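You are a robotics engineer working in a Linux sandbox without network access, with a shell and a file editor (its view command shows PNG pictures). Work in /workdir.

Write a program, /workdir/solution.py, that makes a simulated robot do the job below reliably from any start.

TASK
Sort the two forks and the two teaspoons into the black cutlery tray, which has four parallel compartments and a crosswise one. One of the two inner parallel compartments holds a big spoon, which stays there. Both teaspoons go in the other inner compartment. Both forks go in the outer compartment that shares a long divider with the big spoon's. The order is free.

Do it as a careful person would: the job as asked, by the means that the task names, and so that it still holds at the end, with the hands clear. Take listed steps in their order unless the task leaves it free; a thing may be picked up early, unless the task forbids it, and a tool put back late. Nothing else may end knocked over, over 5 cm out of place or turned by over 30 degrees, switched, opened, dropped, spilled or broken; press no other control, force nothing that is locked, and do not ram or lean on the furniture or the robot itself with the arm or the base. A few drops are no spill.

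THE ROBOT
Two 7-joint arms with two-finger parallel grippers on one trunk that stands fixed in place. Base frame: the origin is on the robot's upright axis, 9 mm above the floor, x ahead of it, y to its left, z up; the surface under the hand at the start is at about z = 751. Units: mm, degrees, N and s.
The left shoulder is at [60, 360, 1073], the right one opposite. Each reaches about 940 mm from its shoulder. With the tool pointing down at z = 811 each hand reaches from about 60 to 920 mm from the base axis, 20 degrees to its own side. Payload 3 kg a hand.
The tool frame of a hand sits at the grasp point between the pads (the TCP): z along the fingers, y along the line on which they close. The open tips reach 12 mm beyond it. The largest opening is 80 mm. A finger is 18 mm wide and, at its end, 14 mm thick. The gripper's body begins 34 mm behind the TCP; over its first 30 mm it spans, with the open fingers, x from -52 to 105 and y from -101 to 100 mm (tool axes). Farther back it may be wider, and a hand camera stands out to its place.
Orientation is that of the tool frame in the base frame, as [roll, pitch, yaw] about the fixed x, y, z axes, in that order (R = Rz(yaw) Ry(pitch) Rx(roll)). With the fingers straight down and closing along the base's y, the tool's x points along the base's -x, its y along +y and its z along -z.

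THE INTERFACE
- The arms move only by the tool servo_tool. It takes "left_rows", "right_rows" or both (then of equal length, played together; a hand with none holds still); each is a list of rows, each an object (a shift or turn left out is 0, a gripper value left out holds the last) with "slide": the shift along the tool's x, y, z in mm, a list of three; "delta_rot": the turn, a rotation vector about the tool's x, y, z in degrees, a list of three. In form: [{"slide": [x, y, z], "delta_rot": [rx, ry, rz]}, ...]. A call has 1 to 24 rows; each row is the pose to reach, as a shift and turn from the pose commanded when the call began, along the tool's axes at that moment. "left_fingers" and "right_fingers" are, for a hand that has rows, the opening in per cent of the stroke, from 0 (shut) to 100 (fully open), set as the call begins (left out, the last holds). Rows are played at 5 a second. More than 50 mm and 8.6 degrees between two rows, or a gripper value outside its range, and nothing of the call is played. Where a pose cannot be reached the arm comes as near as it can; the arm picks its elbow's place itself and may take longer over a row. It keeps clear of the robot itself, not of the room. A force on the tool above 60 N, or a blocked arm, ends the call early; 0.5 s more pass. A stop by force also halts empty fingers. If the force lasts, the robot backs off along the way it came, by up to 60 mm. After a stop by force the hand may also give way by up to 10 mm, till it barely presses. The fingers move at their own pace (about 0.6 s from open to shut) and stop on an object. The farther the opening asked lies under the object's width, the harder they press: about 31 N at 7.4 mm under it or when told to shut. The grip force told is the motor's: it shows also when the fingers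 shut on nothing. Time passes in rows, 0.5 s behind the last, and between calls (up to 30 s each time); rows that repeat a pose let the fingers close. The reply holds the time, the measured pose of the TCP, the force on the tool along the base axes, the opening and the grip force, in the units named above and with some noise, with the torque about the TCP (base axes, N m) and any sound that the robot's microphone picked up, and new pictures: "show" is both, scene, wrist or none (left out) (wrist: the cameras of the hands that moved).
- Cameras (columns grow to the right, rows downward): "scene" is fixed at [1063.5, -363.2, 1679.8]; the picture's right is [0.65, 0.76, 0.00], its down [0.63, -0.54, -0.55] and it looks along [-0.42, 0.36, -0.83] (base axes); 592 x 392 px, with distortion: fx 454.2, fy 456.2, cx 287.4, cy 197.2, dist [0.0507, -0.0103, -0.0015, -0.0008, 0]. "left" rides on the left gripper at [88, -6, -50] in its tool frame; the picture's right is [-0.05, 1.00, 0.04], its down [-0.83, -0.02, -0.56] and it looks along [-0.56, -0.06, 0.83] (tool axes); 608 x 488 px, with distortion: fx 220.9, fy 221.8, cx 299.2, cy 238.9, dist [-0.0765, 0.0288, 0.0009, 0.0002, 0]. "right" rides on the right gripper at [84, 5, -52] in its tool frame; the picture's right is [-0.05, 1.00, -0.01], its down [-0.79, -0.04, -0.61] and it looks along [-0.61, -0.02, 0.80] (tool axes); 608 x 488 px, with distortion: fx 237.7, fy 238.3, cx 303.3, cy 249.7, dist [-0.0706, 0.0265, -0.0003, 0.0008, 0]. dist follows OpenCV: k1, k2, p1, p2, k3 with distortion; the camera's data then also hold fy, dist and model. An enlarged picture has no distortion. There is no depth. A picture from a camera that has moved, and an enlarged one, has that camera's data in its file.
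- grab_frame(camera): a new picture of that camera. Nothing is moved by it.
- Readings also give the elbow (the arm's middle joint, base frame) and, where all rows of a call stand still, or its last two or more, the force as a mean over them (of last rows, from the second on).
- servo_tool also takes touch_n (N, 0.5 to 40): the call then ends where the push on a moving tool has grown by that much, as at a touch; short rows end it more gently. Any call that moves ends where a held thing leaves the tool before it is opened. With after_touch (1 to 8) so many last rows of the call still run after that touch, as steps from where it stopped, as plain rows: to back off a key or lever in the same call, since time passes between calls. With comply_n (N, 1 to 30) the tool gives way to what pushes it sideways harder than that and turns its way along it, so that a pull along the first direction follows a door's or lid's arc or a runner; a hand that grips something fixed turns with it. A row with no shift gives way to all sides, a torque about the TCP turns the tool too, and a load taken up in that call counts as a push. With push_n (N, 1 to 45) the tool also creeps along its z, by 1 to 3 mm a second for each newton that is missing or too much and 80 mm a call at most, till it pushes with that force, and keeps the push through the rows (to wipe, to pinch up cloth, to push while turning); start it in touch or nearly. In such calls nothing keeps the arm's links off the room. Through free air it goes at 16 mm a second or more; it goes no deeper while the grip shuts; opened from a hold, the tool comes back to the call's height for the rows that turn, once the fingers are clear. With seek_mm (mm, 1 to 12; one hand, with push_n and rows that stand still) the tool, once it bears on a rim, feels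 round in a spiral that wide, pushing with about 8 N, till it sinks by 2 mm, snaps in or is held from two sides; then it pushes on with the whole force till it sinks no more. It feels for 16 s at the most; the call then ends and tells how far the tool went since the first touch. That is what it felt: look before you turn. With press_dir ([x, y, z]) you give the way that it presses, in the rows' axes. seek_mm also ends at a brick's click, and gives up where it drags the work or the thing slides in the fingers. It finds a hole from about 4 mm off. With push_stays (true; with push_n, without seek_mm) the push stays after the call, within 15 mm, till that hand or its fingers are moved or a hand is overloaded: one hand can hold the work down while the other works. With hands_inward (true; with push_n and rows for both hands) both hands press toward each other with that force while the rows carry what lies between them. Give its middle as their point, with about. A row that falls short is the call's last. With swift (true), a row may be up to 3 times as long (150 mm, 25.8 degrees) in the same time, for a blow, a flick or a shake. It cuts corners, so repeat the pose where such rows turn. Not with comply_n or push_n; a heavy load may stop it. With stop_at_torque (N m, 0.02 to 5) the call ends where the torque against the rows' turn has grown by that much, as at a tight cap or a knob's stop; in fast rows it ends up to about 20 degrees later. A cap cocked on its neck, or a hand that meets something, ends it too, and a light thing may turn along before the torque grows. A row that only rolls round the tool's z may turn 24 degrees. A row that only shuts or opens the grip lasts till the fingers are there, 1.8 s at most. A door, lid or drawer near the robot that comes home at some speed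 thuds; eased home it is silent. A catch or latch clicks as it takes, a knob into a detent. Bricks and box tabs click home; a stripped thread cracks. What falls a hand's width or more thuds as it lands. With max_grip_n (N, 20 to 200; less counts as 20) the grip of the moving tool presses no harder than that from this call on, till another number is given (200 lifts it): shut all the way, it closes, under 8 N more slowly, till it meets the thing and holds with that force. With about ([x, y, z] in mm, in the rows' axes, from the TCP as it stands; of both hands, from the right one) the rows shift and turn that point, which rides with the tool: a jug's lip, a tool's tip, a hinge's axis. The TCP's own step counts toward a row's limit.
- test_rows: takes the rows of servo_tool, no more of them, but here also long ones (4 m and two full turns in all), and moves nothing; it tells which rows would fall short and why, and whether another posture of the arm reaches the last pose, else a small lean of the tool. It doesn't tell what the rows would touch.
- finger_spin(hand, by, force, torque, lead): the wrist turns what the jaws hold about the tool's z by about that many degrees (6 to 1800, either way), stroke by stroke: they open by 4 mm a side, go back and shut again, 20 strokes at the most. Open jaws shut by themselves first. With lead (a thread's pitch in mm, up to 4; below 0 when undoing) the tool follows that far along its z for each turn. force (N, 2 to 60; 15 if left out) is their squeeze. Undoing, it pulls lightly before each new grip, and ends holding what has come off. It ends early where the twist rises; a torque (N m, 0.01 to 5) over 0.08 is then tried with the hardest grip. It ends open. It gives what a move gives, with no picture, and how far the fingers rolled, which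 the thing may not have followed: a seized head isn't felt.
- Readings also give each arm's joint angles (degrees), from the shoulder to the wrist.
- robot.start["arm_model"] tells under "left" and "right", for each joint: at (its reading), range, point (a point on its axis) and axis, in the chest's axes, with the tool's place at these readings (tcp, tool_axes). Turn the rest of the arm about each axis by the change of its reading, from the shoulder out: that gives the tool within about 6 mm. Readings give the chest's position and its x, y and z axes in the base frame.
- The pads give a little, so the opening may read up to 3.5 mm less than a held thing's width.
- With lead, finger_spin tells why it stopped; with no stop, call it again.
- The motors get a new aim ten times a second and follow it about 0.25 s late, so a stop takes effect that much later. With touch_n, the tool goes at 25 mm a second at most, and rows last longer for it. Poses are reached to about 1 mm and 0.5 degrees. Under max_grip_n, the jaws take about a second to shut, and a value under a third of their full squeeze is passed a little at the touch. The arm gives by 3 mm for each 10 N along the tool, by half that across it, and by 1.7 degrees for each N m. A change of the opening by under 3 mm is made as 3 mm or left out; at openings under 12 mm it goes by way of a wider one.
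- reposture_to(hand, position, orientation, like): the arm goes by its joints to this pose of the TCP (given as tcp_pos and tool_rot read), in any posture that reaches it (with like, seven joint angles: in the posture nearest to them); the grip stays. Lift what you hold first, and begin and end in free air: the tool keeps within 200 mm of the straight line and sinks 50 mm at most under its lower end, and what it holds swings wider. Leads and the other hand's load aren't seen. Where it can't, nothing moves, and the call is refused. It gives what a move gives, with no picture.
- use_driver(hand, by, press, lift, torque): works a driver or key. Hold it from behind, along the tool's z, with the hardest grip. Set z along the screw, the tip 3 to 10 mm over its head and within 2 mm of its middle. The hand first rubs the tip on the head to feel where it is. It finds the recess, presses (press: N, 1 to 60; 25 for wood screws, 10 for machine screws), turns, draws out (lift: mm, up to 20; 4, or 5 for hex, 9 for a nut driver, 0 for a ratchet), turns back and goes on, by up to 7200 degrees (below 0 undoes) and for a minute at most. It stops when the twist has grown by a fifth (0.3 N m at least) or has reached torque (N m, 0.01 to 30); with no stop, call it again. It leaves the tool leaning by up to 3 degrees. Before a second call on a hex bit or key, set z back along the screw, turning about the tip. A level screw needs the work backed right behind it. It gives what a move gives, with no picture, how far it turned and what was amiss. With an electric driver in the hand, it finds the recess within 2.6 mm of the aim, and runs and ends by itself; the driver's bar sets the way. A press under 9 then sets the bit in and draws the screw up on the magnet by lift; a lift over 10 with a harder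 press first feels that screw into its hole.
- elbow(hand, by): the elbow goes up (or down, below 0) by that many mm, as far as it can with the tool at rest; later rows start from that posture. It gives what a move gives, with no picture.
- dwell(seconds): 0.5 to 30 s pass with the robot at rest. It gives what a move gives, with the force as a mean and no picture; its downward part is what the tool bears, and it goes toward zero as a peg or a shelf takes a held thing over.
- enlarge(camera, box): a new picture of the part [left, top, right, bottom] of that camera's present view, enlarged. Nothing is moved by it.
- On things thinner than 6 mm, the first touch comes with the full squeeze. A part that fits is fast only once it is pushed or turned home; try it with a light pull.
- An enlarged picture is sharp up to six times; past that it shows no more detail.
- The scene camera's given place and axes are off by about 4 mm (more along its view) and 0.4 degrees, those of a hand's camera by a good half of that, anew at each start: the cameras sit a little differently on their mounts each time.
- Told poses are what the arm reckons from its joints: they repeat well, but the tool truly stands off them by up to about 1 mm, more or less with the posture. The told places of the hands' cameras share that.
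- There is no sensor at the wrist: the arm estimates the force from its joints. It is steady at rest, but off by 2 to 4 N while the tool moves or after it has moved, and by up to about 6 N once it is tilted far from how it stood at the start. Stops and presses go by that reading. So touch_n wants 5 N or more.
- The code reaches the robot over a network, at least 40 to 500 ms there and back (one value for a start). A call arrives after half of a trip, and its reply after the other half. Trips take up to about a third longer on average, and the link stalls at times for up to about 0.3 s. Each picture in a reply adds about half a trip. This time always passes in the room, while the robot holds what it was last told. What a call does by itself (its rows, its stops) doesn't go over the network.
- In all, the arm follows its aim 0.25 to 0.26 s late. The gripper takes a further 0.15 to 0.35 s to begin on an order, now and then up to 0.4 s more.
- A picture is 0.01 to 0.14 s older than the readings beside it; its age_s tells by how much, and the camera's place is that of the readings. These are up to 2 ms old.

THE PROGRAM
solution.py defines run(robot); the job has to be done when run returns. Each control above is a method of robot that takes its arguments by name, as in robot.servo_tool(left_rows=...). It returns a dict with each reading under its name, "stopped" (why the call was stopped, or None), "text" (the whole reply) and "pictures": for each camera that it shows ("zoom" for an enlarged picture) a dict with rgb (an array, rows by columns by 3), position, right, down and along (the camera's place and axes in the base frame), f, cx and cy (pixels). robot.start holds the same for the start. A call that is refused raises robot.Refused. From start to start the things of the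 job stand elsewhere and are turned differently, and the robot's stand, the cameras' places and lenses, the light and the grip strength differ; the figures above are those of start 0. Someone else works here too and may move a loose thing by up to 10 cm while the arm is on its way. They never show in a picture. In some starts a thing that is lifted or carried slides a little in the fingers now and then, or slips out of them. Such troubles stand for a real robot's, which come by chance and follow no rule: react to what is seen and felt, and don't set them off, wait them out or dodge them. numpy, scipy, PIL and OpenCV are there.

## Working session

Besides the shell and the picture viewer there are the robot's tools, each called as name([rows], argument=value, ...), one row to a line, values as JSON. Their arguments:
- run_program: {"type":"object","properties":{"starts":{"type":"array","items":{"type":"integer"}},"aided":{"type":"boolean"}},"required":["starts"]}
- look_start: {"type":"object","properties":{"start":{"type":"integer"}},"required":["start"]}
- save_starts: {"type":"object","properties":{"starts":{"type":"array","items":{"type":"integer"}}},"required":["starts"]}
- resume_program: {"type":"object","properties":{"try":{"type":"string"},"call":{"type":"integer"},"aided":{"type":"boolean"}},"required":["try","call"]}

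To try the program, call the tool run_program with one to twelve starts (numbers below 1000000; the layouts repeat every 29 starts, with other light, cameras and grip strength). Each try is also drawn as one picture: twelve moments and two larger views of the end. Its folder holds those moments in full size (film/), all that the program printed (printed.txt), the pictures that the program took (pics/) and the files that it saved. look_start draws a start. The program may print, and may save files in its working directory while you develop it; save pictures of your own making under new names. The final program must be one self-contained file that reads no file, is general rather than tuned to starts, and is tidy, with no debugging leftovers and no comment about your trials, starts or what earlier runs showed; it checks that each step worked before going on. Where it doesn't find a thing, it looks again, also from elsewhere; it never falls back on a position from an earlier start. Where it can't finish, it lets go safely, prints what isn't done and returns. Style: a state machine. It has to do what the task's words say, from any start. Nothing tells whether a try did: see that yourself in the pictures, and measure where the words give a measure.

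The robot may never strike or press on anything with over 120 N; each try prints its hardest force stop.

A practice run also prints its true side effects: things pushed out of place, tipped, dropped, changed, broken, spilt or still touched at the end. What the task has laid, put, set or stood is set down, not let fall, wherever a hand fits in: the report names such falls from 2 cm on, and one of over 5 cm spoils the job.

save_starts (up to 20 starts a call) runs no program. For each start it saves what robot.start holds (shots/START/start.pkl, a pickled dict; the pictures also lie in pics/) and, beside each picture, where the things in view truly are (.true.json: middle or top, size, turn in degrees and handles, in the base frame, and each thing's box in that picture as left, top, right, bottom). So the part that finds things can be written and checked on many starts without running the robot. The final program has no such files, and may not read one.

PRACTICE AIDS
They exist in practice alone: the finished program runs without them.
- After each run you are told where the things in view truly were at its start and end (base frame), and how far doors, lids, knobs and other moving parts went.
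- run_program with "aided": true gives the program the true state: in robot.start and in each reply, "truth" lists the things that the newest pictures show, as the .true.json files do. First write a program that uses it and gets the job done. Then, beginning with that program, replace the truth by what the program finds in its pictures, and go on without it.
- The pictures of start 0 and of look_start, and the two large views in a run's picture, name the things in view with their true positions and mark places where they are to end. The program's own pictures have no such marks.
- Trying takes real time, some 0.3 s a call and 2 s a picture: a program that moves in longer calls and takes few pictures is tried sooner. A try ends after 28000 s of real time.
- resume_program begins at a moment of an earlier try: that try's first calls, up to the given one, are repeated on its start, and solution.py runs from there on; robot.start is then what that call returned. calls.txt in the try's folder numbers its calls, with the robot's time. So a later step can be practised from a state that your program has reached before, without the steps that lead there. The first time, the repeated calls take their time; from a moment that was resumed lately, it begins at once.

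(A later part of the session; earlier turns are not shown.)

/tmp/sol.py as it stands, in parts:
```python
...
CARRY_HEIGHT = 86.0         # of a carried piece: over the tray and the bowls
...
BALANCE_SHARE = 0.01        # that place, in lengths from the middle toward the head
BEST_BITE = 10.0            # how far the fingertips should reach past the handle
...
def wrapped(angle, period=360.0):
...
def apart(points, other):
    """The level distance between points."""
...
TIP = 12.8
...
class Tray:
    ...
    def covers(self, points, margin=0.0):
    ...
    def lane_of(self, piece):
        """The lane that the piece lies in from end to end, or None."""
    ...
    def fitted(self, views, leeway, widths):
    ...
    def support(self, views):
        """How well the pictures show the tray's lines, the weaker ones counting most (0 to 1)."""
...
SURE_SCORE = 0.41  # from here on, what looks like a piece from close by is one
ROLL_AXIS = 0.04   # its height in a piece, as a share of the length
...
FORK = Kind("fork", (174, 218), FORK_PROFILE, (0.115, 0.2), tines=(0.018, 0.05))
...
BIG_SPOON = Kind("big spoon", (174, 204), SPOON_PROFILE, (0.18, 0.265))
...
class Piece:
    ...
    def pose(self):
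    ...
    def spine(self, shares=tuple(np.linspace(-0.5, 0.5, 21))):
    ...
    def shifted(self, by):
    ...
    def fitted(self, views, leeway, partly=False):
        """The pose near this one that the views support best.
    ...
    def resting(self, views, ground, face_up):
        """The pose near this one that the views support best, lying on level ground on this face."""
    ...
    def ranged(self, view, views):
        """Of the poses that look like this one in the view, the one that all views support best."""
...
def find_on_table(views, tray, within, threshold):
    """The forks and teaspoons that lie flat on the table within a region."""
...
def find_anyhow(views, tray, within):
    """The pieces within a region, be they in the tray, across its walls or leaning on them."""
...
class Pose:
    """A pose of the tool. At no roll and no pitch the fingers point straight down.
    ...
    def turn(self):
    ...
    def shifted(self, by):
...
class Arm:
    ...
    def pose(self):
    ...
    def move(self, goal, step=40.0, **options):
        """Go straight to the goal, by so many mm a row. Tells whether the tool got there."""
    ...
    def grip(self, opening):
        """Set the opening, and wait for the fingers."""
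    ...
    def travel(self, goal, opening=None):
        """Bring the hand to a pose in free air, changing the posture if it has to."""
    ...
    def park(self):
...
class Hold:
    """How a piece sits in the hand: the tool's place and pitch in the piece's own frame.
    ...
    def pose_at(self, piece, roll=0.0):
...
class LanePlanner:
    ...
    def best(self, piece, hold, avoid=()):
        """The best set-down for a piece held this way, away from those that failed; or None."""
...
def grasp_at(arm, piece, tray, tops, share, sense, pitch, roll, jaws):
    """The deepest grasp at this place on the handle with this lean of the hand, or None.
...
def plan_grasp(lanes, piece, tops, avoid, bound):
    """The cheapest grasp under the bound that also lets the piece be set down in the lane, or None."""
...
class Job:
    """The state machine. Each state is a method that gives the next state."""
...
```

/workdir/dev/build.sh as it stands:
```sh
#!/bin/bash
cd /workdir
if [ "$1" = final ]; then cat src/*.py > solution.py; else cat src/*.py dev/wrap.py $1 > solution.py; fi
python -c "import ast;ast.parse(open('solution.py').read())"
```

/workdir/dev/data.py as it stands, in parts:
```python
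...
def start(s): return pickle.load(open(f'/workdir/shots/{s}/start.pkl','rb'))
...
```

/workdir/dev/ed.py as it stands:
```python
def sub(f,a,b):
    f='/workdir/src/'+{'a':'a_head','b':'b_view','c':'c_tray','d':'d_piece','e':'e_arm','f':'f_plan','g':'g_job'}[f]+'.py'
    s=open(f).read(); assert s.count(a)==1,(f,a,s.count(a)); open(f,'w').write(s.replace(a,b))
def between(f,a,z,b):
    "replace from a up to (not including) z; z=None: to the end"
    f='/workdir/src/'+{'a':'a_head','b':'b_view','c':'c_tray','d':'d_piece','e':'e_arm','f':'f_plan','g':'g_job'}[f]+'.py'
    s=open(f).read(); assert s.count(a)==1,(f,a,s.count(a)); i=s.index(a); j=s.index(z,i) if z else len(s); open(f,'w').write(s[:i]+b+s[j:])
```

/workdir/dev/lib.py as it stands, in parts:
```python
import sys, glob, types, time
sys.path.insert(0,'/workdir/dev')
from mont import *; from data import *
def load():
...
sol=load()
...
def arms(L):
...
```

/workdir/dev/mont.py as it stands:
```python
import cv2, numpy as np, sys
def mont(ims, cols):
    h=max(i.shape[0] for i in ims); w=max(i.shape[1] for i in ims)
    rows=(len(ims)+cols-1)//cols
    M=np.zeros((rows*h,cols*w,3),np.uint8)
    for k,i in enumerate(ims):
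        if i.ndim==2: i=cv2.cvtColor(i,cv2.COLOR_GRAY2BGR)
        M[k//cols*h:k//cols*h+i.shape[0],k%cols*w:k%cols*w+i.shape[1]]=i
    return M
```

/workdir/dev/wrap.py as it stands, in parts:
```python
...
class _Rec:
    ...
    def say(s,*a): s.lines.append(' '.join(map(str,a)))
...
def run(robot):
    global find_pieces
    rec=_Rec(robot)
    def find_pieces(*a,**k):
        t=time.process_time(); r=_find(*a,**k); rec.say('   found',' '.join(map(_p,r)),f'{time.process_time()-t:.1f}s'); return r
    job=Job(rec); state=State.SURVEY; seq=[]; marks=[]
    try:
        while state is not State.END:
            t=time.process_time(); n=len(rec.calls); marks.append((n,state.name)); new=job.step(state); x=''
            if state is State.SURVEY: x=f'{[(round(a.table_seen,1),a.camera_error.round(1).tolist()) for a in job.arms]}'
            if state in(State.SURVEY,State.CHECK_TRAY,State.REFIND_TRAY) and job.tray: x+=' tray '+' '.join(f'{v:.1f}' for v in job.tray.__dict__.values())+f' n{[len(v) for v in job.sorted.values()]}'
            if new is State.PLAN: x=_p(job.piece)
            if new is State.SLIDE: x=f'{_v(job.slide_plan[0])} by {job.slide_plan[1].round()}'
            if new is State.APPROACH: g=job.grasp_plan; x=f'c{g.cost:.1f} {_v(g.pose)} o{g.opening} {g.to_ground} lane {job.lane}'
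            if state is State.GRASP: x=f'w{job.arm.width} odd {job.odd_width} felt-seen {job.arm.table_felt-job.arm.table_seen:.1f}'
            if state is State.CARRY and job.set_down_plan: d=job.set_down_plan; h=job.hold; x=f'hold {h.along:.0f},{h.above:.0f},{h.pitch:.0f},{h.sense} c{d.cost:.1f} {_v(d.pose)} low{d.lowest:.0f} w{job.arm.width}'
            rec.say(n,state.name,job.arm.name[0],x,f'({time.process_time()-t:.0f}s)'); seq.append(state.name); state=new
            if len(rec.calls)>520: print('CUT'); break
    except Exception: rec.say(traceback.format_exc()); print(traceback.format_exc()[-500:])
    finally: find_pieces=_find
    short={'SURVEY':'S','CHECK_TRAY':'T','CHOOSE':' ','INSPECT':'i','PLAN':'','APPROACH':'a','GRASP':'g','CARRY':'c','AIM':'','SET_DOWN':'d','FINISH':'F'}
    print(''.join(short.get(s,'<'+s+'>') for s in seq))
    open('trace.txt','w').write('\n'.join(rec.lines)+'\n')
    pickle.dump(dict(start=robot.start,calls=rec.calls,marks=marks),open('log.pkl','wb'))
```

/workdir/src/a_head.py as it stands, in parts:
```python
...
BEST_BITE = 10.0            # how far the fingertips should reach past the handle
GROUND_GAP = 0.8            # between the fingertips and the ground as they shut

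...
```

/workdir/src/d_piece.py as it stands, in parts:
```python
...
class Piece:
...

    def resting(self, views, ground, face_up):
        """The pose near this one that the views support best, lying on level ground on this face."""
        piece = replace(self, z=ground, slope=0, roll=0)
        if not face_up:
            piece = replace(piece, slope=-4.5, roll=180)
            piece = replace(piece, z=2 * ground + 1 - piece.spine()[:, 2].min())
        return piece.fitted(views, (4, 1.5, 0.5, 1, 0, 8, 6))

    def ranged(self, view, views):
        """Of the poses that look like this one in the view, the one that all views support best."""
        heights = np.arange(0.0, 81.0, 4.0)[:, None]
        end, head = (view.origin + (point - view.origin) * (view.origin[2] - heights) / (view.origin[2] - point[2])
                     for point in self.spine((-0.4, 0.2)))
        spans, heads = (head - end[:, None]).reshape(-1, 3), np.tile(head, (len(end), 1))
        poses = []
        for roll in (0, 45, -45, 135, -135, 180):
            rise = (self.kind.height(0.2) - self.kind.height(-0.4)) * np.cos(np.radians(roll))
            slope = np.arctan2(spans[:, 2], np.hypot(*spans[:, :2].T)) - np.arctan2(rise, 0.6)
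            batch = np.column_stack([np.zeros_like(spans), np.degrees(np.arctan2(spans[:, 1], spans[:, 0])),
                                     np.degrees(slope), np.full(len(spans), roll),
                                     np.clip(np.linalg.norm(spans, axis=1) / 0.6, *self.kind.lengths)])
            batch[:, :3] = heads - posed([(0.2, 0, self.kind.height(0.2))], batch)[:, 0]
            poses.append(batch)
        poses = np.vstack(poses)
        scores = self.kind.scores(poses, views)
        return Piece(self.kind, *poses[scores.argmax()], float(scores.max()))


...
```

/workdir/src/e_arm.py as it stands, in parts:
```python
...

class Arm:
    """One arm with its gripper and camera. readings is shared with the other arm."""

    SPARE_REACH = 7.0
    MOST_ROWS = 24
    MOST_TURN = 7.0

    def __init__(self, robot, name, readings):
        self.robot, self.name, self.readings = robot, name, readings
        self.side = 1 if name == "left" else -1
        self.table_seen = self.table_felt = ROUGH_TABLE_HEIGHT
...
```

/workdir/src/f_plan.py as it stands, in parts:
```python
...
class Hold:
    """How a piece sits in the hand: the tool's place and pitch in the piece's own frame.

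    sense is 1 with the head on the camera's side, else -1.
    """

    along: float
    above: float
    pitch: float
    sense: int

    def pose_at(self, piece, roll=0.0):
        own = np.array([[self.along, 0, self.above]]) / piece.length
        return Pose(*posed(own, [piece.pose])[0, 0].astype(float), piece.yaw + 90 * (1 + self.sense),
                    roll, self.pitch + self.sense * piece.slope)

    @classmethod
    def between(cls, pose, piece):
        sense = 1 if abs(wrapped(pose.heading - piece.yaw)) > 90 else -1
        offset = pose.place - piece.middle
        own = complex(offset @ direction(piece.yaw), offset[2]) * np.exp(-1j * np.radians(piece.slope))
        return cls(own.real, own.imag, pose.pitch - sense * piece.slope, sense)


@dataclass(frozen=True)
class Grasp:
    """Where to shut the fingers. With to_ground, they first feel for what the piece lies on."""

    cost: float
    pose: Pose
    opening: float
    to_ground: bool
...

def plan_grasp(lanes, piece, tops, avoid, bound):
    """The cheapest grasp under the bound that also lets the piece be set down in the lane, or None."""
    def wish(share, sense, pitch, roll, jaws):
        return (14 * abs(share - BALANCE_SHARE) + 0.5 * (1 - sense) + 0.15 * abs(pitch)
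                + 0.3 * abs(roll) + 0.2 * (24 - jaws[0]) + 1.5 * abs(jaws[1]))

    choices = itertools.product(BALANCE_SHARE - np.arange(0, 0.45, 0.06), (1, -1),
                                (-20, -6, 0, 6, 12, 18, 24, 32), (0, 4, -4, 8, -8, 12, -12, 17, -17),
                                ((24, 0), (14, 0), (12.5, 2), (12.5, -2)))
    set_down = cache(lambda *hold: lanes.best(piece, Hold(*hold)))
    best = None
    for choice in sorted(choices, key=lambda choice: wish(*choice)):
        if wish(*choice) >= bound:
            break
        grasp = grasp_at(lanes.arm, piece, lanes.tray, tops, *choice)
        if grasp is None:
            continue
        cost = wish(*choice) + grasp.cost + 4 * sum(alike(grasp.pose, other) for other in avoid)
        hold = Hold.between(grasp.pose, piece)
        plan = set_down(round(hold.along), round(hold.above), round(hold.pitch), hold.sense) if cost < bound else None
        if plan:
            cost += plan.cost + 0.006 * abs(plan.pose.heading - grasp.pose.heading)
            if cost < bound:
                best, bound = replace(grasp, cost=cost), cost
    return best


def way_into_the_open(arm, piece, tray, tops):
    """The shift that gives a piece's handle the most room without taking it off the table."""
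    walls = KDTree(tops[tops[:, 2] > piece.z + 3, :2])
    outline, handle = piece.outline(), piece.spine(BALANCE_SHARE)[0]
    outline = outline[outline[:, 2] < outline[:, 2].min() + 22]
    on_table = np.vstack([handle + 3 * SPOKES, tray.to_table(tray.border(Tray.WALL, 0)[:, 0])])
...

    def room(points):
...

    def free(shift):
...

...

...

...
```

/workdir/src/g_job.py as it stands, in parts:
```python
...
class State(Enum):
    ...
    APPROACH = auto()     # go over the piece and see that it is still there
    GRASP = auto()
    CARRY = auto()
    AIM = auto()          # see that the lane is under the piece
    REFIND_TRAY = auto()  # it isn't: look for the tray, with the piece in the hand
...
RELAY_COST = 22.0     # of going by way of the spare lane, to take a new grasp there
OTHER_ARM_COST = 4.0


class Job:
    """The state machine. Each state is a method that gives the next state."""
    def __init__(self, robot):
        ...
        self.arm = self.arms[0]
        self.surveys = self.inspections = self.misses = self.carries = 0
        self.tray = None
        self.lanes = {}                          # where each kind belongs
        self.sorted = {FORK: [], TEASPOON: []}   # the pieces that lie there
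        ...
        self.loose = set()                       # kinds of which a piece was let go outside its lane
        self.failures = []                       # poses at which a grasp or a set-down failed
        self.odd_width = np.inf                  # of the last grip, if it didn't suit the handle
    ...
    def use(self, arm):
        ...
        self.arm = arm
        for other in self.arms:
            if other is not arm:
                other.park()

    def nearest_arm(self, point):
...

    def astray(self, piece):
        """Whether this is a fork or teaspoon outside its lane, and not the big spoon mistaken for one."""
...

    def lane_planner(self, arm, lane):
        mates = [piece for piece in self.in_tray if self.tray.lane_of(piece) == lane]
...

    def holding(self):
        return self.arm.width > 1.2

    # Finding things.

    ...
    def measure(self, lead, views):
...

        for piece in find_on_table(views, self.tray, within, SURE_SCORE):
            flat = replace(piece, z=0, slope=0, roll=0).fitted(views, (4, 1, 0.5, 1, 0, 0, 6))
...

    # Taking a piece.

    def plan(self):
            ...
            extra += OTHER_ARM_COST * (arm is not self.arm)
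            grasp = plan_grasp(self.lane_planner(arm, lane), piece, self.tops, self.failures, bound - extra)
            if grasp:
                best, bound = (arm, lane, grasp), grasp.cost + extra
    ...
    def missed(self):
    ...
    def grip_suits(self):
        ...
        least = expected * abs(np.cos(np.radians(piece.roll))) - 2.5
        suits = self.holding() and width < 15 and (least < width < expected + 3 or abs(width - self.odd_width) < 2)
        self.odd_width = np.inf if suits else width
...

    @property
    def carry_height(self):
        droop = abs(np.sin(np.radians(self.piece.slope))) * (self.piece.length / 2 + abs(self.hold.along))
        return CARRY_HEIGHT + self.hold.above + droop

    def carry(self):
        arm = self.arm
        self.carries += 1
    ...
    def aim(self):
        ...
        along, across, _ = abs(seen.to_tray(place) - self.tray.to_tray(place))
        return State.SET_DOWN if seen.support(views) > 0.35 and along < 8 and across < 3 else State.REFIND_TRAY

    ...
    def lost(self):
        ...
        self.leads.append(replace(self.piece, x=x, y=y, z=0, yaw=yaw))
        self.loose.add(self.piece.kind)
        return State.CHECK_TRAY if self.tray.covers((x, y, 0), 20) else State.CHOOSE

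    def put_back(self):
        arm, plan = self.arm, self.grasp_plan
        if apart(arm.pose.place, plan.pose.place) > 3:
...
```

```bash
cd /workdir && cp -r src /tmp/src_011b && grep -n "pose_at\|resting" src/*.py dev/*.py | cut -c1-140; cat > /tmp/ed1.py <<'EOF'
import sys; sys.path.insert(0,'/workdir/dev')
from ed import *
between('d','    def resting(','    def ranged(','''    def flattened(self, views):
        """The pose near this one that the views support best, lying face up on the table."""
        return replace(self, z=0, slope=0, roll=0).fitted(views, (4, 1, 0.5, 1, 0, 5, 6))

''')
between('f','    def pose_at(','    @classmethod','')
sub('f','''        return cls(own.real, own.imag, pose.pitch - sense * piece.slope, sense)
''','''        return cls(own.real, own.imag, pose.pitch - sense * piece.slope, sense)

    def taken_over(self, piece):
        """The hold of a second hand that takes a face-down piece from its other side."""
        along = max(self.along + HANDS_APART, BALANCE_SHARE * piece.length)
        if along > 0.06 * piece.length:
            along = self.along - HANDS_APART
        above = piece.length * piece.kind.height(along / piece.length) + TIP - BEST_BITE
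        return Hold(along, above, 0.0, self.sense)
''')
sub('a','''GROUND_GAP = 0.8 ''','''HANDS_APART = 28.0          # along a handle that both hands hold
GROUND_GAP = 0.8 ''')
sub('f','''def plan_grasp(lanes, piece, tops, avoid, bound):
    """The cheapest grasp under the bound that also lets the piece be set down in the lane, or None."""
''','''def plan_grasp(arm, lanes, piece, tops, avoid, bound):
    """The cheapest grasp under the bound that also lets the piece be set down in the lane, or None.

    If the lane's planner is for the other arm, the piece is handed over on the way.
    """
''')
sub('f','grasp = grasp_at(lanes.arm, piece','grasp = grasp_at(arm, piece')
sub('f','''        hold = Hold.between(grasp.pose, piece)
''','''        hold = Hold.between(grasp.pose, piece)
        if lanes.arm is not arm:
            hold = hold.taken_over(piece)
''')
sub('f','''def way_into_the_open(''','''def plan_handover(giver, piece, hold):
    """The poses in which both hands hold a face-down piece, upright between them."""
    taken = hold.taken_over(piece)
    wrist_droop = giver.wrist_behind * np.sin(np.radians(max(hold.pitch, 0)))
    height = CARRY_HEIGHT + max(piece.length / 2 + abs(hold.along), 110 + wrist_droop)
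    offer = Pose(giver.shoulder[0] + 520, 0, height, 90 * giver.side, 0, 90 + hold.pitch)
    gap = hold.above + taken.above - 2 * ROLL_AXIS * piece.length
    rise = hold.sense * (taken.along - hold.along)
    return offer, Pose(offer.x, -giver.side * gap, height + rise, -offer.heading, 0, 90)


def way_into_the_open(''')

sub('g','''    GRASP = auto()
''','''    GRASP = auto()
    TURN_OVER = auto()    # hand a piece that has fallen on its face to the other hand
''')
sub('g','''        self.failures = []  ''','''        self.fallen = set()                      # kinds of which a piece ever left the fingers
        self.failures = []  ''')
sub('g','''        for other in self.arms:
            if other is not arm:
                other.park()
''','''        self.other(arm).park()

    def other(self, arm):
        return self.arms[arm is self.arms[0]]
''')
between('g','    def astray(','    def lane_planner(','''    def tipped(self, piece, angle):
        """Whether a fall has left the piece rolled by more than this angle."""
        return piece.kind in self.fallen and abs(wrapped(piece.roll)) > angle

    def astray(self, piece):
        """Whether this is a fork or teaspoon that doesn't lie properly in its lane."""
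        is_big_spoon = piece.kind is BIG_SPOON or any(
            apart(piece.spine((0, 0.35)), other.spine((0, 0.35))).max() < 10
            for other in self.in_tray if other.kind is BIG_SPOON)
        return not is_big_spoon and (self.tray.lane_of(piece) != self.lanes[piece.kind]
                                     or self.tipped(piece, ON_EDGE))

''')
sub('g','''OTHER_ARM_COST = 4.0
''','''OTHER_ARM_COST = 4.0
ON_EDGE = 55.0        # the roll from which a piece doesn't count as face up
FACE_DOWN = 100.0     # the roll from which it has to be turned over
''')
between('g','        for piece in find_on_table(views, self.tray, within, SURE_SCORE):','    # Taking a piece.','''        def beats(piece, rival):
            return piece is not None and piece.score > max(rival.score - 0.06, SURE_SCORE)

        fits = ((piece.flattened(views), piece) for piece in find_on_table(views, self.tray, within, SURE_SCORE))
        flat = next((flat for flat, piece in fits if beats(flat, piece)), None)
        if flat and flat.kind not in self.fallen:
            return flat
        free = next(filter(self.astray, find_anyhow(views, self.tray, within)), None)
        return flat if free is None or beats(flat, free) else free

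''')
sub('g','''            grasp = plan_grasp(self.lane_planner(arm, lane), piece, self.tops, self.failures, bound - extra)
''','''            planner = self.lane_planner(self.other(arm) if self.tipped(piece, FACE_DOWN) else arm, lane)
            grasp = plan_grasp(arm, planner, piece, self.tops, self.failures, bound - extra)
''')
sub('g','''        self.misses = self.carries = 0
        return State.CARRY
''','''        self.misses = self.carries = 0
        return State.TURN_OVER if self.tipped(piece, FACE_DOWN) else State.CARRY
''')
sub('g','''    def carry(self):
''','''    def turn_over(self):
        giver, taker = self.arm, self.other(self.arm)
        hold = self.hold.taken_over(self.piece)
        plan = self.lane_planner(taker, self.lane).best(self.piece, hold)
        offer, take = plan_handover(giver, self.piece, self.hold)
        met = (plan and giver.rise(offer.z) and giver.move(replace(offer, pitch=0), 30) and giver.move(offer)
               and self.holding() and taker.travel(take.backed(70), 30) and taker.move(take, 4, touch_n=8))
        if met:
            taker.grip(0)
            if taker.holding:
                self.arm, self.hold, self.piece = taker, hold, replace(self.piece, slope=0, roll=0)
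                self.grasp_plan = replace(self.grasp_plan, pose=plan.pose)
        free = self.other(self.arm)
        if free.pose.pitch > 45:
            free.grip(30)
            free.move(free.pose.backed(70), 15)
        free.park()
        self.arm.move(replace(self.arm.pose, pitch=self.hold.pitch))
        if not self.holding():
            return State.LOST
        return State.CARRY if self.arm is taker else State.PUT_BACK

    def carry(self):
''')
sub('g','''    def holding(self):
        return self.arm.width > 1.2

''','')
s=open('/workdir/src/g_job.py').read().replace('self.holding()','self.arm.holding'); open('/workdir/src/g_job.py','w').write(s)
sub('e','''    @property
    def base_pose(self):''','''    @property
    def holding(self):
        """Whether the fingers, told to shut, have something between them."""
        return self.width > 1.2

    @property
    def base_pose(self):''')
sub('e','''

class Arm:''','''
    def backed(self, by):
        return self.shifted(-by * self.turn[:, 2])


class Arm:''')
sub('g','seen.support(views) > 0.35','seen.support(views) > 0.5')
sub('g','''        self.loose.add(self.piece.kind)
        return self.missed()
''','''        self.loose.add(self.piece.kind)
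        self.leads.append(self.piece)
        self.failures.append(plan.pose)
        return State.CHECK_TRAY
''')
EOF
python /tmp/ed1.py && grep -n "holding" src/g_job.py; cat dev/mkset.py; python - <<'EOF'
import pickle
S=pickle.load(open('/workdir/shots/0/start.pkl','rb'))
print(S['arm_model']['left'])
EOF
```

```text
src/d_piece.py:162:    def resting(self, views, ground, face_up):
src/f_plan.py:15:    def pose_at(self, piece, roll=0.0):
dev/e10.py:1:"resting hypotheses on pieces near the ground"
dev/e10.py:19:                g=T.ground(p.middle); up,dn=p.resting(Z,g,True),p.resting(Z,g,False)
300:        suits = self.arm.holding and width < 15 and (least < width < expected + 3 or abs(width - self.odd_width) < 2)
317:               and self.arm.holding and taker.travel(take.backed(70), 30) and taker.move(take, 4, touch_n=8))
320:            if taker.holding:
329:        if not self.arm.holding:
339:        arrived = (arm.rise(self.carry_height) and self.arm.holding
341:        if not self.arm.holding:
357:        if not self.arm.holding:
367:        if not self.arm.holding:
394:        if not self.arm.holding:
"collect the look_twice pairs and the surveys of the run logs, with the truth"
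from lib import *
os.makedirs('/workdir/sets',exist_ok=True)
for d in sorted(glob.glob('/workdir/runs/'+sys.argv[1])):
    name=os.path.basename(d); L=runlog(name); P=pics(L); A=arms(L); T,z=true_tray(L)
    def item(p):
        a=A[p['hand']]; a.readings=p['rd']
        return dict(pic=p['pic'],pose=a.base_pose,width=a.width,err=a.camera_error,table=a.table_seen,truth=p['truth'],state=p['state'],i=p['i'],hand=p['hand'])
    pairs=[]; k=0
    while k<len(P)-3:
        if [p['zoom'] for p in P[k:k+4]]==[False,True,False,True]: pairs.append([item(p) for p in P[k:k+4]]); k+=4
        else: k+=1
    used={q['i'] for p in pairs for q in p}
    pickle.dump(dict(name=name,tray=tv(T),z=z,pairs=pairs,surveys=[[item(p) for p in g] for g in groups(P,'SURVEY')],
        singles=[item(p) for p in P if p['i'] not in used and p['state']!='SURVEY']),open(f'/workdir/sets/{name}.pkl','wb'))
{'at': [3.54, 1.79, 3.17, 119.15, -0.08, 59.05, 6.72], 'range': [[-164.0, 164.0], [-99.0, 99.0], [-164.0, 164.0], [6.0, 174.0], [-164.0, 164.0], [-33.0, 179.0], [-209.0, 119.0]], 'point': [[60.0, 360.0, 0.0], [60.0, 360.0, 0.0], [69.8, 359.4, 315.8], [151.7, 349.8, 313.3], [520.9, 306.1, 186.7], [520.9, 306.1, 186.7], [608.4, 295.7, 79.7]], 'axis': [[0.0, 0.0, -1.0], [0.0618, 0.9981, 0.0], [-0.0311, 0.0019, -0.9995], [0.1168, 0.9932, -0.0017], [-0.8518, 0.101, 0.514], [0.1174, 0.9931, -0.0006], [-0.0003, 0.0006, 1.0]], 'slides': [False, False, False, False, False, False, False], 'tcp': [608.4, 295.7, -20.3], 'tool_axes': [[-1.0, 0.0005, -0.0003], [0.0005, 1.0, -0.0006], [0.0003, -0.0006, -1.0]]}
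```

```bash
cd /workdir && cat > /tmp/ik.py <<'EOF'
import sys; sys.path.insert(0,'/workdir/dev')
from lib import *
from scipy.spatial.transform import Rotation as R
S=pickle.load(open('/workdir/shots/0/start.pkl','rb'))
def fk(m,q):
    T=np.eye(4); J=[]; pts=[]
    for a,p,q0,qi in zip(np.array(m['axis']),np.array(m['point']),m['at'],q):
        J.append((T[:3,:3]@a,T[:3,:3]@p+T[:3,3])); r=R.from_rotvec(a*np.radians(qi-q0)).as_matrix(); M=np.eye(4); M[:3,:3]=r; M[:3,3]=p-r@p; T=T@M
    tcp=T[:3,:3]@m['tcp']+T[:3,3]; Rt=T[:3,:3]@np.array(m['tool_axes']).T
    return tcp,Rt,np.array([np.r_[np.cross(a,tcp-p)/300,a] for a,p in J]).T,J[3][1]
def follow(m,q,poses):
    q=np.array(q,float)
    for P in poses:
        for _ in range(4):
            t,Rt,J,e=fk(m,q); err=np.r_[(P.place+[0,0,755-1073]-t)/300,R.from_matrix(P.turn@Rt.T).as_rotvec()]
            q+=np.degrees(np.linalg.pinv(J,1e-3)@err)
    return q,e
def path(a,b): return [sol.Pose(*(a.values+(b.values-a.values)*s)) for s in np.linspace(0,1,30)]
print(S['arm_model']['right']['range'])
for x,y in ((580,0),(620,-60)):
  for ax in (0,-15,-30,-45):
    for h,side in(('left',1),('right',-1)):
        m=S['arm_model'][h]; a=sol.Pose(*m['tcp'][:2],300,0); b=sol.Pose(x,y,200,90*side+ax,0,0); c=sol.Pose(x,y,200,90*side+ax,0,90)
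        q1,_=follow(m,m['at'],path(a,b)); q2,e=follow(m,q1,path(b,c)); q3,_=follow(m,q2,path(c,sol.replace(c,pitch=115,z=290)))
        print(x,y,ax,h,q1.round(),q2.round(),q3.round(),e.round())
EOF
python /tmp/ik.py
```

```text
[[-164.0, 164.0], [-99.0, 99.0], [-164.0, 164.0], [6.0, 174.0], [-164.0, 164.0], [-33.0, 179.0], [-209.0, 119.0]]
580 0 0 left [ 27.  22.   8. 107.  -4.  52. 127.] [-17.  36.  39. 118.  93.  64.  29.] [-25.  39.  46. 118. 100.  83.  25.] [301. 381. 220.]
580 0 0 right [ 28.  22.   7. 107.  -3.  52. 127.] [-16.  35.  38. 118.  93.  64.  29.] [-24.  38.  44. 118. 100.  83.  25.] [ 300. -378.  221.]
580 0 -15 left [ 26.  22.   9. 107.  -4.  52. 112.] [-15.  41.  35. 109.  75.  73.  38.] [-22.  45.  43. 109.  85.  89.  37.] [321. 379. 195.]
580 0 -15 right [ 29.  22.   6. 107.  -3.  52. 142.] [-20.  32.  44. 125. 113.  57.  17.] [-27.  35.  49. 126. 116.  79.  13.] [ 286. -382.  235.]
580 0 -30 left [ 26.  22.  10. 107.  -5.  52.  98.] [-11.  48.  32.  97.  62.  85.  46.] [-17.  51.  40.  97.  74.  98.  48.] [344. 369. 162.]
580 0 -30 right [ 30.  22.   5. 107.  -3.  51. 156.] [-48. 115.  85. 136.   6. -30.  59.] [-49. 139.  91. 136.  -9. -15.  54.] [ 310. -515. -142.]
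580 0 -45 left [ 25.  22.  11. 107.  -5.  52.  83.] [-6. 56. 30. 80. 51. 99. 52.] [-12.  59.  39.  82.  65. 110.  58.] [365. 349. 117.]
580 0 -45 right [ 31.  22.   4. 107.  -2.  51. 171.] [-16.  64.  51. 128. -25. -68. 141.] [-15.  69.  54. 119. -41. -81. 144.] [ 373. -385.   91.]
620 -60 0 left [ 32.  33.   5.  88.  -4.  59. 129.] [-22.  54.  55. 106.  81.  46.  33.] [-29.  61.  63. 105.  86.  61.  27.] [347. 404. 150.]
620 -60 0 right [ 24.  22.   4. 106.  -2.  52. 119.] [-18.  36.  31. 114.  87.  70.  33.] [-25.  39.  38. 114.  96.  89.  31.] [ 304. -392.  214.]
620 -60 -15 left [ 31.  33.   7.  88.  -4.  59. 114.] [-14.  53.  45.  96.  67.  63.  45.] [-21.  59.  54.  95.  77.  76.  42.] [354. 375. 142.]
620 -60 -15 right [ 25.  22.   3. 106.  -2.  52. 134.] [-19.  31.  35. 122. 106.  63.  23.] [-26.  33.  40. 123. 112.  84.  20.] [ 285. -388.  235.]
620 -60 -30 left [ 30.  33.   8.  88.  -5.  59. 100.] [-8. 59. 39. 82. 56. 80. 54.] [-13.  64.  48.  81.  68.  90.  54.] [368. 349. 108.]
620 -60 -30 right [ 26.  22.   2. 106.  -1.  52. 149.] [-24.  30.  42. 127. 126.  56.  10.] [-30.  31.  47. 129. 128.  80.   7.] [ 274. -393.  244.]
620 -60 -45 left [29. 33.  9. 88. -6. 59. 85.] [ 0. 70. 36. 59. 47. 99. 62.] [ -5.  73.  46.  61.  61. 105.  68.] [379. 310.  47.]
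620 -60 -45 right [ 27.  22.   1. 106.  -1.  52. 164.] [-45.  98.  74. 133. -23. -46.  99.] [-46. 120.  81. 127. -57. -37. 105.] [ 335. -524.  -66.]
```

```bash
cd /workdir && cat > /tmp/ed2.py <<'EOF'
import sys; sys.path.insert(0,'/workdir/dev')
from ed import *
between('g','    def turn_over(','    def carry(','''    def turn_over(self):
        giver, taker = self.arm, self.other(self.arm)
        hold = self.hold.taken_over(self.piece)
        plan = self.lane_planner(taker, self.lane).best(self.piece, hold)
        if plan is None:
            return State.PUT_BACK
        offer, take = plan_handover(giver, self.piece, self.hold)

        def point_down(arm):
            return arm.move(replace(offer, heading=45 * arm.side, pitch=0), 30)

        if giver.rise(offer.z) and point_down(giver) and giver.move(offer) and giver.holding:
            if taker.travel(take.backed(70), 30) and taker.move(take, 4, touch_n=8):
                taker.grip(0)
                if taker.holding:
                    self.arm, self.hold = taker, hold
                    self.piece = replace(self.piece, slope=0, roll=0)
                    self.grasp_plan = replace(self.grasp_plan, pose=plan.pose)
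            free = self.other(self.arm)
            free.grip(30)
            free.move(free.pose.backed(70), 15)
            free.park()
        if not self.arm.holding:
            return State.LOST
        point_down(self.arm)
        return State.CARRY if self.arm is taker else State.PUT_BACK

''')
sub('g','''        self.loose.add(self.piece.kind)
        return State.CHECK_TRAY if self.tray.covers((x, y, 0), 20)''','''        self.loose.add(self.piece.kind)
        self.fallen.add(self.piece.kind)
        return State.CHECK_TRAY if self.tray.covers((x, y, 0), 20)''')
EOF
python /tmp/ed2.py && cat > dev/p7.py <<'EOF'


# probe: every piece taken from the table is first laid face down in its lane
_grasp=Job.grasp; _ph=plan_handover; _to=Hold.taken_over; _turn=Job.turn_over
def _g(self):
    on_table=not self.tray.covers(self.piece.middle)
    new=_grasp(self); self.flip=new is State.CARRY and on_table and not self.sorted[self.piece.kind] and self.piece.kind not in self.fallen
    return State.TURN_OVER if self.flip else new
def _t(self):
    global plan_handover
    if not self.flip: return _turn(self)
    p=self.piece
    def to(h,piece):
        t=_to(h,piece); return replace(t,above=(0.10-piece.kind.height(t.along/piece.length))*piece.length+1,pitch=0)
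    def ph(giver,piece,hold):
        o,t=_ph(giver,piece,hold); a=_to(hold,piece).along
        return o,replace(t,y=-giver.side*(hold.above-piece.length*piece.kind.height(a/piece.length)+2.8))
    Hold.taken_over=to; plan_handover=ph
    if self.lane_planner(self.other(self.arm),self.lane).best(p,to(self.hold,p)) is None: self.lane=3-self.lanes[FORK]
    try: return _turn(self)
    finally: Hold.taken_over=_to; plan_handover=_ph; self.fallen.add(p.kind)
Job.grasp=_g; Job.turn_over=_t
EOF
python - <<'EOF'
s=open('/workdir/dev/wrap.py').read()
s=s.replace("            rec.say(n,state.name","            if state is State.TURN_OVER: x=f'w{job.arm.width}'\n            rec.say(n,state.name")
open('/workdir/dev/wrap.py','w').write(s)
EOF
dev/build.sh dev/p7.py
```

```text
(no output)
```

run_program(starts=[0,1,8,9], aided=true)

```text
start 0: the program ran to its end; ended at 1277 s after 488 calls; force stops 0; side effects: dessert spoon was pushed out of place; picture: runs/012_start0/film.png
truly, at the start (base frame, mm): fork middle [700.0, 214.0, 763.0], turned -174.0 degrees; cutlery tray top [647.0, 58.0, 755.0], turned -92.0 degrees; fork middle [730.0, 486.0, 763.0], turned -14.0 degrees; teaspoon middle [719.0, -264.0, 758.0], turned -176.0 degrees; cutlery tray top [643.0, -88.0, 755.0], turned -92.0 degrees; teaspoon middle [592.0, -408.0, 758.0], turned 138.0 degrees; black caviar jar lid middle [761.0, -419.0, 756.0], turned -49.0 degrees; cutlery tray middle [679.0, -53.0, 777.0], turned -92.0 degrees; red caviar jar lid middle [841.0, -327.0, 756.0], turned -145.0 degrees; spoon middle [645.0, -15.0, 764.0], turned -2.0 degrees; bowl of chopped crab stick middle [886.0, 225.0, 788.0], turned -89.0 degrees; opened jar of red caviar middle [907.0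, -417.0, 778.0], turned -151.0 degrees
truly, at the end (base frame, mm): fork middle [633.0, 33.0, 771.0], turned 3.0 degrees; cutlery tray top [647.0, 56.0, 755.0], turned -92.0 degrees; fork middle [626.0, 59.0, 767.0], turned 4.0 degrees; teaspoon middle [643.0, -88.0, 762.0], turned -1.0 degrees; cutlery tray top [643.0, -90.0, 755.0], turned -92.0 degrees; teaspoon middle [644.0, -87.0, 766.0], turned 2.0 degrees; black caviar jar lid middle [761.0, -419.0, 756.0], turned -49.0 degrees
Not done: 1 fork(s) not sorted into the tray.
ST iag<TURN_OVER><LOST> iagiagcd<LOST>T iagcdT iag<TURN_OVER>cdT iag<TURN_OVER>cdT iagcdT i iagc<LOST> iagcdT i ST ST i i i ST i i i i i ST i i i i i i i i SF

start 1: the program ran to its end; ended at 702 s after 260 calls; force stops 0; side effects: none; picture: runs/012_start1/film.png
truly, at the start (base frame, mm): fork middle [654.0, 214.0, 767.0], turned -8.0 degrees; cutlery tray top [533.0, -90.0, 760.0], turned 1.0 degrees; fork middle [669.0, 333.0, 767.0], turned -129.0 degrees; teaspoon middle [641.0, -408.0, 762.0], turned 128.0 degrees; cutlery tray top [674.0, -89.0, 760.0], turned 1.0 degrees; teaspoon middle [474.0, -451.0, 762.0], turned 97.0 degrees; cutlery tray middle [639.0, -54.0, 782.0], turned 1.0 degrees; spoon middle [604.0, -89.0, 768.0], turned 91.0 degrees; bowl of chopped crab stick middle [879.0, 266.0, 792.0], turned -109.0 degrees; black caviar jar lid middle [739.0, -413.0, 760.0], turned -88.0 degrees; red caviar jar lid middle [767.0, -324.0, 760.0], turned -96.0 degrees; large square mould middle [953.0, -29.0, 781.0], turned -93.0 degrees; layered salad portion middle [954.0, -29.0, 771.0]; opened jar of black caviar middle [810.0, -469.0, 782.0], turned -141.0 degrees
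truly, at the end (base frame, mm): fork middle [534.0, -84.0, 762.0], turned -91.0 degrees; cutlery tray top [533.0, -90.0, 760.0], turned 1.0 degrees; fork middle [534.0, -89.0, 784.0], turned -90.0 degrees; teaspoon middle [675.0, -88.0, 767.0], turned -90.0 degrees; cutlery tray top [674.0, -89.0, 760.0], turned 1.0 degrees; teaspoon middle [675.0, -89.0, 771.0], turned -90.0 degrees; black caviar jar lid middle [739.0, -413.0, 760.0], turned -88.0 degrees; opened jar of black caviar middle [810.0, -469.0, 782.0], turned -141.0 degrees; red caviar jar lid middle [767.0, -324.0, 760.0], turned -96.0 degrees
ST iag<TURN_OVER>cdT i<SLIDE>T i iag<TURN_OVER>cdT i<SLIDE>T iag<TURN_OVER>cdT i<SLIDE>T i iagcdT i iagcdT F

start 8: the program ran to its end; ended at 734 s after 285 calls; force stops 0; side effects: none; picture: runs/012_start8/film.png
truly, at the start (base frame, mm): fork middle [701.0, 321.0, 770.0], turned 1.0 degrees; cutlery tray top [758.0, -23.0, 762.0], turned 98.0 degrees; fork middle [676.0, 458.0, 770.0], turned 153.0 degrees; teaspoon middle [739.0, -184.0, 766.0], turned 17.0 degrees; cutlery tray top [739.0, 117.0, 762.0], turned 98.0 degrees; teaspoon middle [784.0, -432.0, 766.0], turned -121.0 degrees; spoon middle [749.0, 47.0, 771.0], turned -172.0 degrees; black caviar jar lid middle [890.0, -289.0, 763.0], turned -141.0 degrees; red caviar jar lid middle [906.0, -128.0, 763.0], turned -136.0 degrees; cutlery tray middle [713.0, 78.0, 782.0], turned 98.0 degrees; opened jar of black caviar middle [998.0, -281.0, 785.0], turned -95.0 degrees
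truly, at the end (base frame, mm): fork middle [752.0, -28.0, 774.0], turned -173.0 degrees; cutlery tray top [758.0, -23.0, 762.0], turned 98.0 degrees; fork middle [751.0, -19.0, 776.0], turned -171.0 degrees; teaspoon middle [707.0, 117.0, 769.0], turned -173.0 degrees; cutlery tray top [739.0, 117.0, 762.0], turned 98.0 degrees; teaspoon middle [706.0, 117.0, 773.0], turned -176.0 degrees; bowl of chopped egg middle [864.0, 558.0, 795.0], turned -58.0 degrees
ST iag<TURN_OVER><LOST> iagiagc<LOST>T i<SLIDE>T iagcd<LOST>T i i iag<TURN_OVER>cdT iag<TURN_OVER>cdT iagc<LOST> iagc<LOST> iagcdT iagcdT F

start 9: the program ran to its end; ended at 525 s after 213 calls; force stops 0; side effects: none; picture: runs/012_start9/film.png
truly, at the start (base frame, mm): fork middle [777.0, 284.0, 776.0], turned 178.0 degrees; cutlery tray top [718.0, -71.0, 768.0], turned 88.0 degrees; fork middle [648.0, 410.0, 776.0], turned 163.0 degrees; teaspoon middle [604.0, -265.0, 771.0], turned 109.0 degrees; cutlery tray top [723.0, 71.0, 768.0], turned 88.0 degrees; teaspoon middle [709.0, -349.0, 771.0], turned -65.0 degrees; red caviar jar lid middle [830.0, -256.0, 769.0], turned -78.0 degrees; cutlery tray middle [691.0, 36.0, 790.0], turned 88.0 degrees; spoon middle [720.0, 0.0, 777.0], turned 178.0 degrees; opened jar of red caviar middle [935.0, -211.0, 791.0], turned -139.0 degrees; black caviar jar lid middle [895.0, -367.0, 769.0], turned -40.0 degrees; bowl of chopped crab stick middle [886.0, 382.0, 801.0], turned -84.0 degrees; bowl of chopped egg middle [838.0, 520.0, 801.0], turned -60.0 degrees; opened jar of black caviar middle [993.0, -300.0, 791.0], turned -92.0 degrees
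truly, at the end (base frame, mm): fork middle [710.0, -69.0, 784.0], turned 176.0 degrees; cutlery tray top [718.0, -70.0, 768.0], turned 88.0 degrees; fork middle [710.0, -71.0, 780.0], turned 179.0 degrees; teaspoon middle [707.0, 73.0, 775.0], turned 178.0 degrees; cutlery tray top [723.0, 71.0, 768.0], turned 88.0 degrees; teaspoon middle [706.0, 79.0, 777.0], turned -179.0 degrees; bowl of chopped egg middle [838.0, 520.0, 801.0], turned -60.0 degrees
ST iag<TURN_OVER><LOST> iagc<LOST> iagcdT iag<TURN_OVER>cdT iag<TURN_OVER>cdT iagcdT iagcdT F
```

```bash
cd /workdir && cut -c1-250 runs/012_start0/trace.txt | grep -v "CHOOSE\|found  " | head -130
```

```text
   TRUE fork [700, 214, 763] a -174.0 tilt 0
   TRUE fork [730, 486, 763] a -14.0 tilt 0
   TRUE teas [719, -264, 758] a -176.0 tilt 0
   TRUE teas [592, -408, 758] a 138.0 tilt 0
   TRUE cutl [679, -53, 777] a -92.0 tilt 0
   TRUE spoo [645, -15, 764] a -2.0 tilt 0
   found tea(592,-409,-1 a138 s1 r-1 L142 q0.51) tea(715,489,-0 a-17 s-1 r-5 L150 q0.39) tea(718,-263,0 a-176 s0 r0 L140 q0.39) for(702,214,1 a-174 s0 r0 L182 q0.39) tea(620,789,-0 a86 s0 r8 L130 q0.37) for(971,-395,1 a-100 s-1 r1 L190 q0.36) 5.7s
0 SURVEY l [(751.2, [-2.5, 2.8, -0.8]), (750.7, [0.4, 0.6, -2.4])] tray 676.4 -52.6 358.3 378.2 309.0 51.7 n[0, 0] (7s)
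   found big(645,-15,2 a-2 s2 r-2 L192 q0.67) 9.1s
17 CHECK_TRAY l  tray 678.6 -52.2 358.2 378.8 309.1 52.4 n[0, 0] (10s)
   found for(729,487,-1 a-14 s0 r-3 L182 q0.51) 1.1s
   found for(729,487,-0 a-14 s-0 r-4 L180 q0.61) 0.6s
24 INSPECT l for(729,487,-0 a-14 s0 r-4 L180 q0.61) (3s)
30 PLAN l c2.8 [731 487 14 -14 0 0] o24 True lane 3 (0s)
30 APPROACH l  (0s)
   # 35 STOP touch [[730.6, 486.7, 763.8]]
33 GRASP l w5.7 odd inf felt-seen 0.3 (0s)
   # 38 STOP the held thing left the tool; the comman [[730.8, 485.9, 920.6]]
37 TURN_OVER l w0.0 (0s)
38 LOST l  (0s)
   TRUE fork [695, 493, 763] a -28.0 tilt 0
   found for(695,493,0 a-28 s-0 r1 L179 q0.45) 1.4s
   found for(694,494,-1 a-28 s-0 r-5 L182 q0.58) 0.5s
   found for(694,494,-1 a-28 s-0 r-5 L182 q0.58) 2.4s
38 INSPECT l for(694,494,-0 a-28 s0 r-4 L182 q0.58) (5s)
44 PLAN l c2.8 [696 494 14 -28 0 0] o24 True lane 3 (0s)
44 APPROACH l  (0s)
   # 48 STOP touch [[696.0, 494.3, 763.6]]
46 GRASP l w23.9 odd 0.0 felt-seen 0.1 (0s)
   TRUE fork [743, 521, 763] a -24.0 tilt 0
   found for(744,521,0 a-24 s-0 r1 L182 q0.54) 1.3s
   found for(742,522,1 a-24 s-1 r-7 L182 q0.57) 0.4s
   found for(743,521,1 a-24 s-2 r-9 L182 q0.58) 2.4s
51 INSPECT l for(742,522,0 a-24 s0 r-8 L182 q0.56) (5s)
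58 PLAN l c3.0 [744 521 14 -24 0 0] o24 True lane 3 (0s)
58 APPROACH l  (0s)
   # 62 STOP touch [[744.2, 520.9, 763.7]]
60 GRASP l w5.7 odd inf felt-seen 0.2 (0s)
64 CARRY l hold 2,13,-0,-1 c1.5 [648 58 17 -2 0 0] low20 w5.5 (0s)
   TRUE fork [644, 58, 847] a -1.0 tilt 7
66 AIM l  (0s)
   # 68 STOP the held thing left the tool; the comman [[648.8, 58.8, 827.5]]
67 SET_DOWN l  (0s)
68 LOST l  (0s)
   TRUE fork [624, 59, 767] a -1.0 tilt 0
   found big(644,-15,2 a-2 s1 r-3 L192 q0.69) for(619,60,3 a-1 s-1 r-2 L190 q0.65) 9.8s
68 CHECK_TRAY l  tray 678.5 -52.2 358.2 379.2 309.3 52.1 n[1, 0] (10s)
   found for(700,215,0 a-174 s0 r-2 L182 q0.50) 0.9s
   found for(623,59,4 a-1 s-1 r3 L181 q0.74) for(653,-16,6 a-3 s1 r-9 L205 q0.53) 3.2s
76 INSPECT l for(653,-16,6 a-3 s1 r-9 L205 q0.53) (5s)
82 PLAN l c17.4 [569 -12 18 -183 0 1] o14 True lane 3 (8s)
82 APPROACH l  (0s)
   # 86 STOP touch [[568.7, -12.3, 767.8]]
84 GRASP l w11.7 odd inf felt-seen 0.1 (0s)
88 CARRY l hold -84,13,-0,1 c1.3 [564 61 17 -182 0 0] low20 w11.7 (0s)
   TRUE spoo [640, 59, 844] a -2.0 tilt 4
90 AIM l  (0s)
   # 93 STOP touch [[563.9, 60.4, 771.8]]
91 SET_DOWN l  (0s)
   TRUE fork [626, 58, 767] a 2.0 tilt 0
   TRUE spoo [620, 52, 767] a -10.0 tilt 6
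   found big(620,52,7 a-10 s1 r-1 L192 q0.54) tea(718,-259,2 a-171 s-4 r3 L142 q0.49) 10.1s
95 CHECK_TRAY l  tray 678.6 -53.5 358.4 379.4 309.5 51.9 n[0, 0] (10s)
   found tea(719,-264,-0 a-176 s1 r-0 L140 q0.50) tea(894,-187,-0 a-98 s0 r2 L132 q0.35) 1.4s
   found tea(719,-264,1 a-176 s1 r-2 L139 q0.55) 0.6s
101 INSPECT r tea(718,-264,0 a-176 s0 r-3 L140 q0.53) (3s)
109 PLAN r c3.4 [717 -264 16 4 -4 0] o24 False lane 1 (0s)
109 APPROACH r  (0s)
111 GRASP r w5.2 odd inf felt-seen 0.0 (0s)
114 TURN_OVER l w6.2 (0s)
126 CARRY l hold -27,10,0,1 c1.2 [619 -88 14 -182 0 0] low16 w6.2 (0s)
   TRUE teas [639, -90, 841] a -2.0 tilt 176
128 AIM l  (0s)
129 SET_DOWN l  (0s)
   TRUE teas [639, -89, 763] a -2.0 tilt 176
   found tea(638,-89,7 a-2 s-3 r181 L142 q0.69) big(620,53,6 a-10 s-1 r9 L191 q0.54) 11.4s
133 CHECK_TRAY l  tray 678.5 -53.8 358.5 379.6 309.7 51.7 n[0, 1] (12s)
   found for(810,-219,1 a175 s1 r-5 L209 q0.34) 1.1s
   found tea(638,-90,9 a-1 s-3 r181 L140 q0.72) 3.9s
139 INSPECT r tea(638,-90,9 a-1 s-3 r181 L140 q0.72) (6s)
147 PLAN r c5.6 [615 -89 18 -1 0 3] o14 True lane 1 (1s)
147 APPROACH r  (0s)
   # 151 STOP touch [[615.2, -89.1, 767.9]]
149 GRASP r w6.5 odd inf felt-seen -0.6 (0s)
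153 TURN_OVER l w4.7 (0s)
165 CARRY l hold 5,14,0,-1 c0.0 [649 -90 18 -2 0 0] low16 w4.7 (0s)
   TRUE teas [642, -89, 845] a -1.0 tilt 2
166 AIM l  (0s)
167 SET_DOWN l  (0s)
   TRUE teas [643, -90, 762] a -2.0 tilt 0
   found tea(642,-89,4 a-2 s1 r-3 L141 q0.69) big(620,53,6 a-10 s-1 r10 L191 q0.55) 11.8s
171 CHECK_TRAY l  tray 678.7 -53.8 358.5 379.5 309.7 51.7 n[0, 1] (12s)
   found for(699,214,-1 a-173 s1 r-1 L183 q0.41) 1.3s
   found for(699,214,1 a-174 s1 r4 L182 q0.62) 0.6s
   found for(699,214,1 a-174 s2 r5 L182 q0.62) 3.4s
178 INSPECT l for(699,214,0 a-174 s0 r4 L182 q0.61) (6s)
184 PLAN l c2.7 [697 214 14 6 0 0] o24 True lane 3 (0s)
184 APPROACH l  (0s)
   # 189 STOP touch [[696.6, 213.9, 763.6]]
187 GRASP l w5.7 odd inf felt-seen 0.1 (0s)
191 CARRY l hold 1,14,0,1 c0.9 [648 57 18 -182 0 0] low20 w5.7 (0s)
194 AIM l  (0s)
   # 197 STOP touch [[648.2, 56.6, 786.6]]
195 SET_DOWN l  (0s)
   TRUE fork [633, 33, 771] a 3.0 tilt 18
   found tea(642,-89,5 a-2 s0 r-3 L141 q0.70) for(623,58,11 a3 s-3 r-0 L185 q0.44) 12.7s
199 CHECK_TRAY l  tray 678.7 -53.7 358.5 379.1 309.3 52.1 n[1, 1] (13s)
   found tea(485,602,-1 a79 s0 r-2 L142 q0.33) 1.7s
205 INSPECT l  (4s)
   found tea(592,-408,1 a138 s1 r-6 L140 q0.52) 1.7s
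   found tea(592,-408,-1 a139 s1 r-1 L140 q0.59) 0.5s
   found tea(592,-408,-2 a140 s-2 r8 L138 q0.58) 2.1s
211 INSPECT r tea(593,-408,-0 a139 s0 r1 L139 q0.59) (5s)
218 PLAN r c1.6 [592 -407 14 -41 0 0] o24 True lane 1 (0s)
218 APPROACH r  (0s)
   # 222 STOP touch [[591.5, -406.8, 763.6]]
220 GRASP r w4.9 odd inf felt-seen -0.4 (0s)
   # 225 STOP the held thing left the tool; the comman [[591.8, -406.8, 837.9]]
224 CARRY r hold 1,14,0,1 c0.0 [644 -89 18 178 0 0] low16 w0.0 (0s)
225 LOST r  (0s)
   TRUE teas [612, -424, 758] a 138.0 tilt 5
   found tea(611,-425,-0 a138 s1 r-1 L142 q0.49) 1.8s
   found tea(611,-424,0 a139 s0 r3 L140 q0.58) 0.5s
   found tea(611,-424,-0 a139 s1 r4 L140 q0.58) 2.0s
225 INSPECT r tea(611,-424,0 a139 s0 r3 L139 q0.58) (5s)
232 PLAN r c1.4 [610 -423 14 -41 0 0] o24 True lane 1 (0s)
232 APPROACH r  (0s)
   # 236 STOP touch [[610.2, -422.7, 763.7]]
234 GRASP r w4.9 odd inf felt-seen -0.3 (0s)
238 CARRY r hold 1,13,-0,1 c0.0 [644 -89 17 178 0 0] low16 w4.9 (0s)
```

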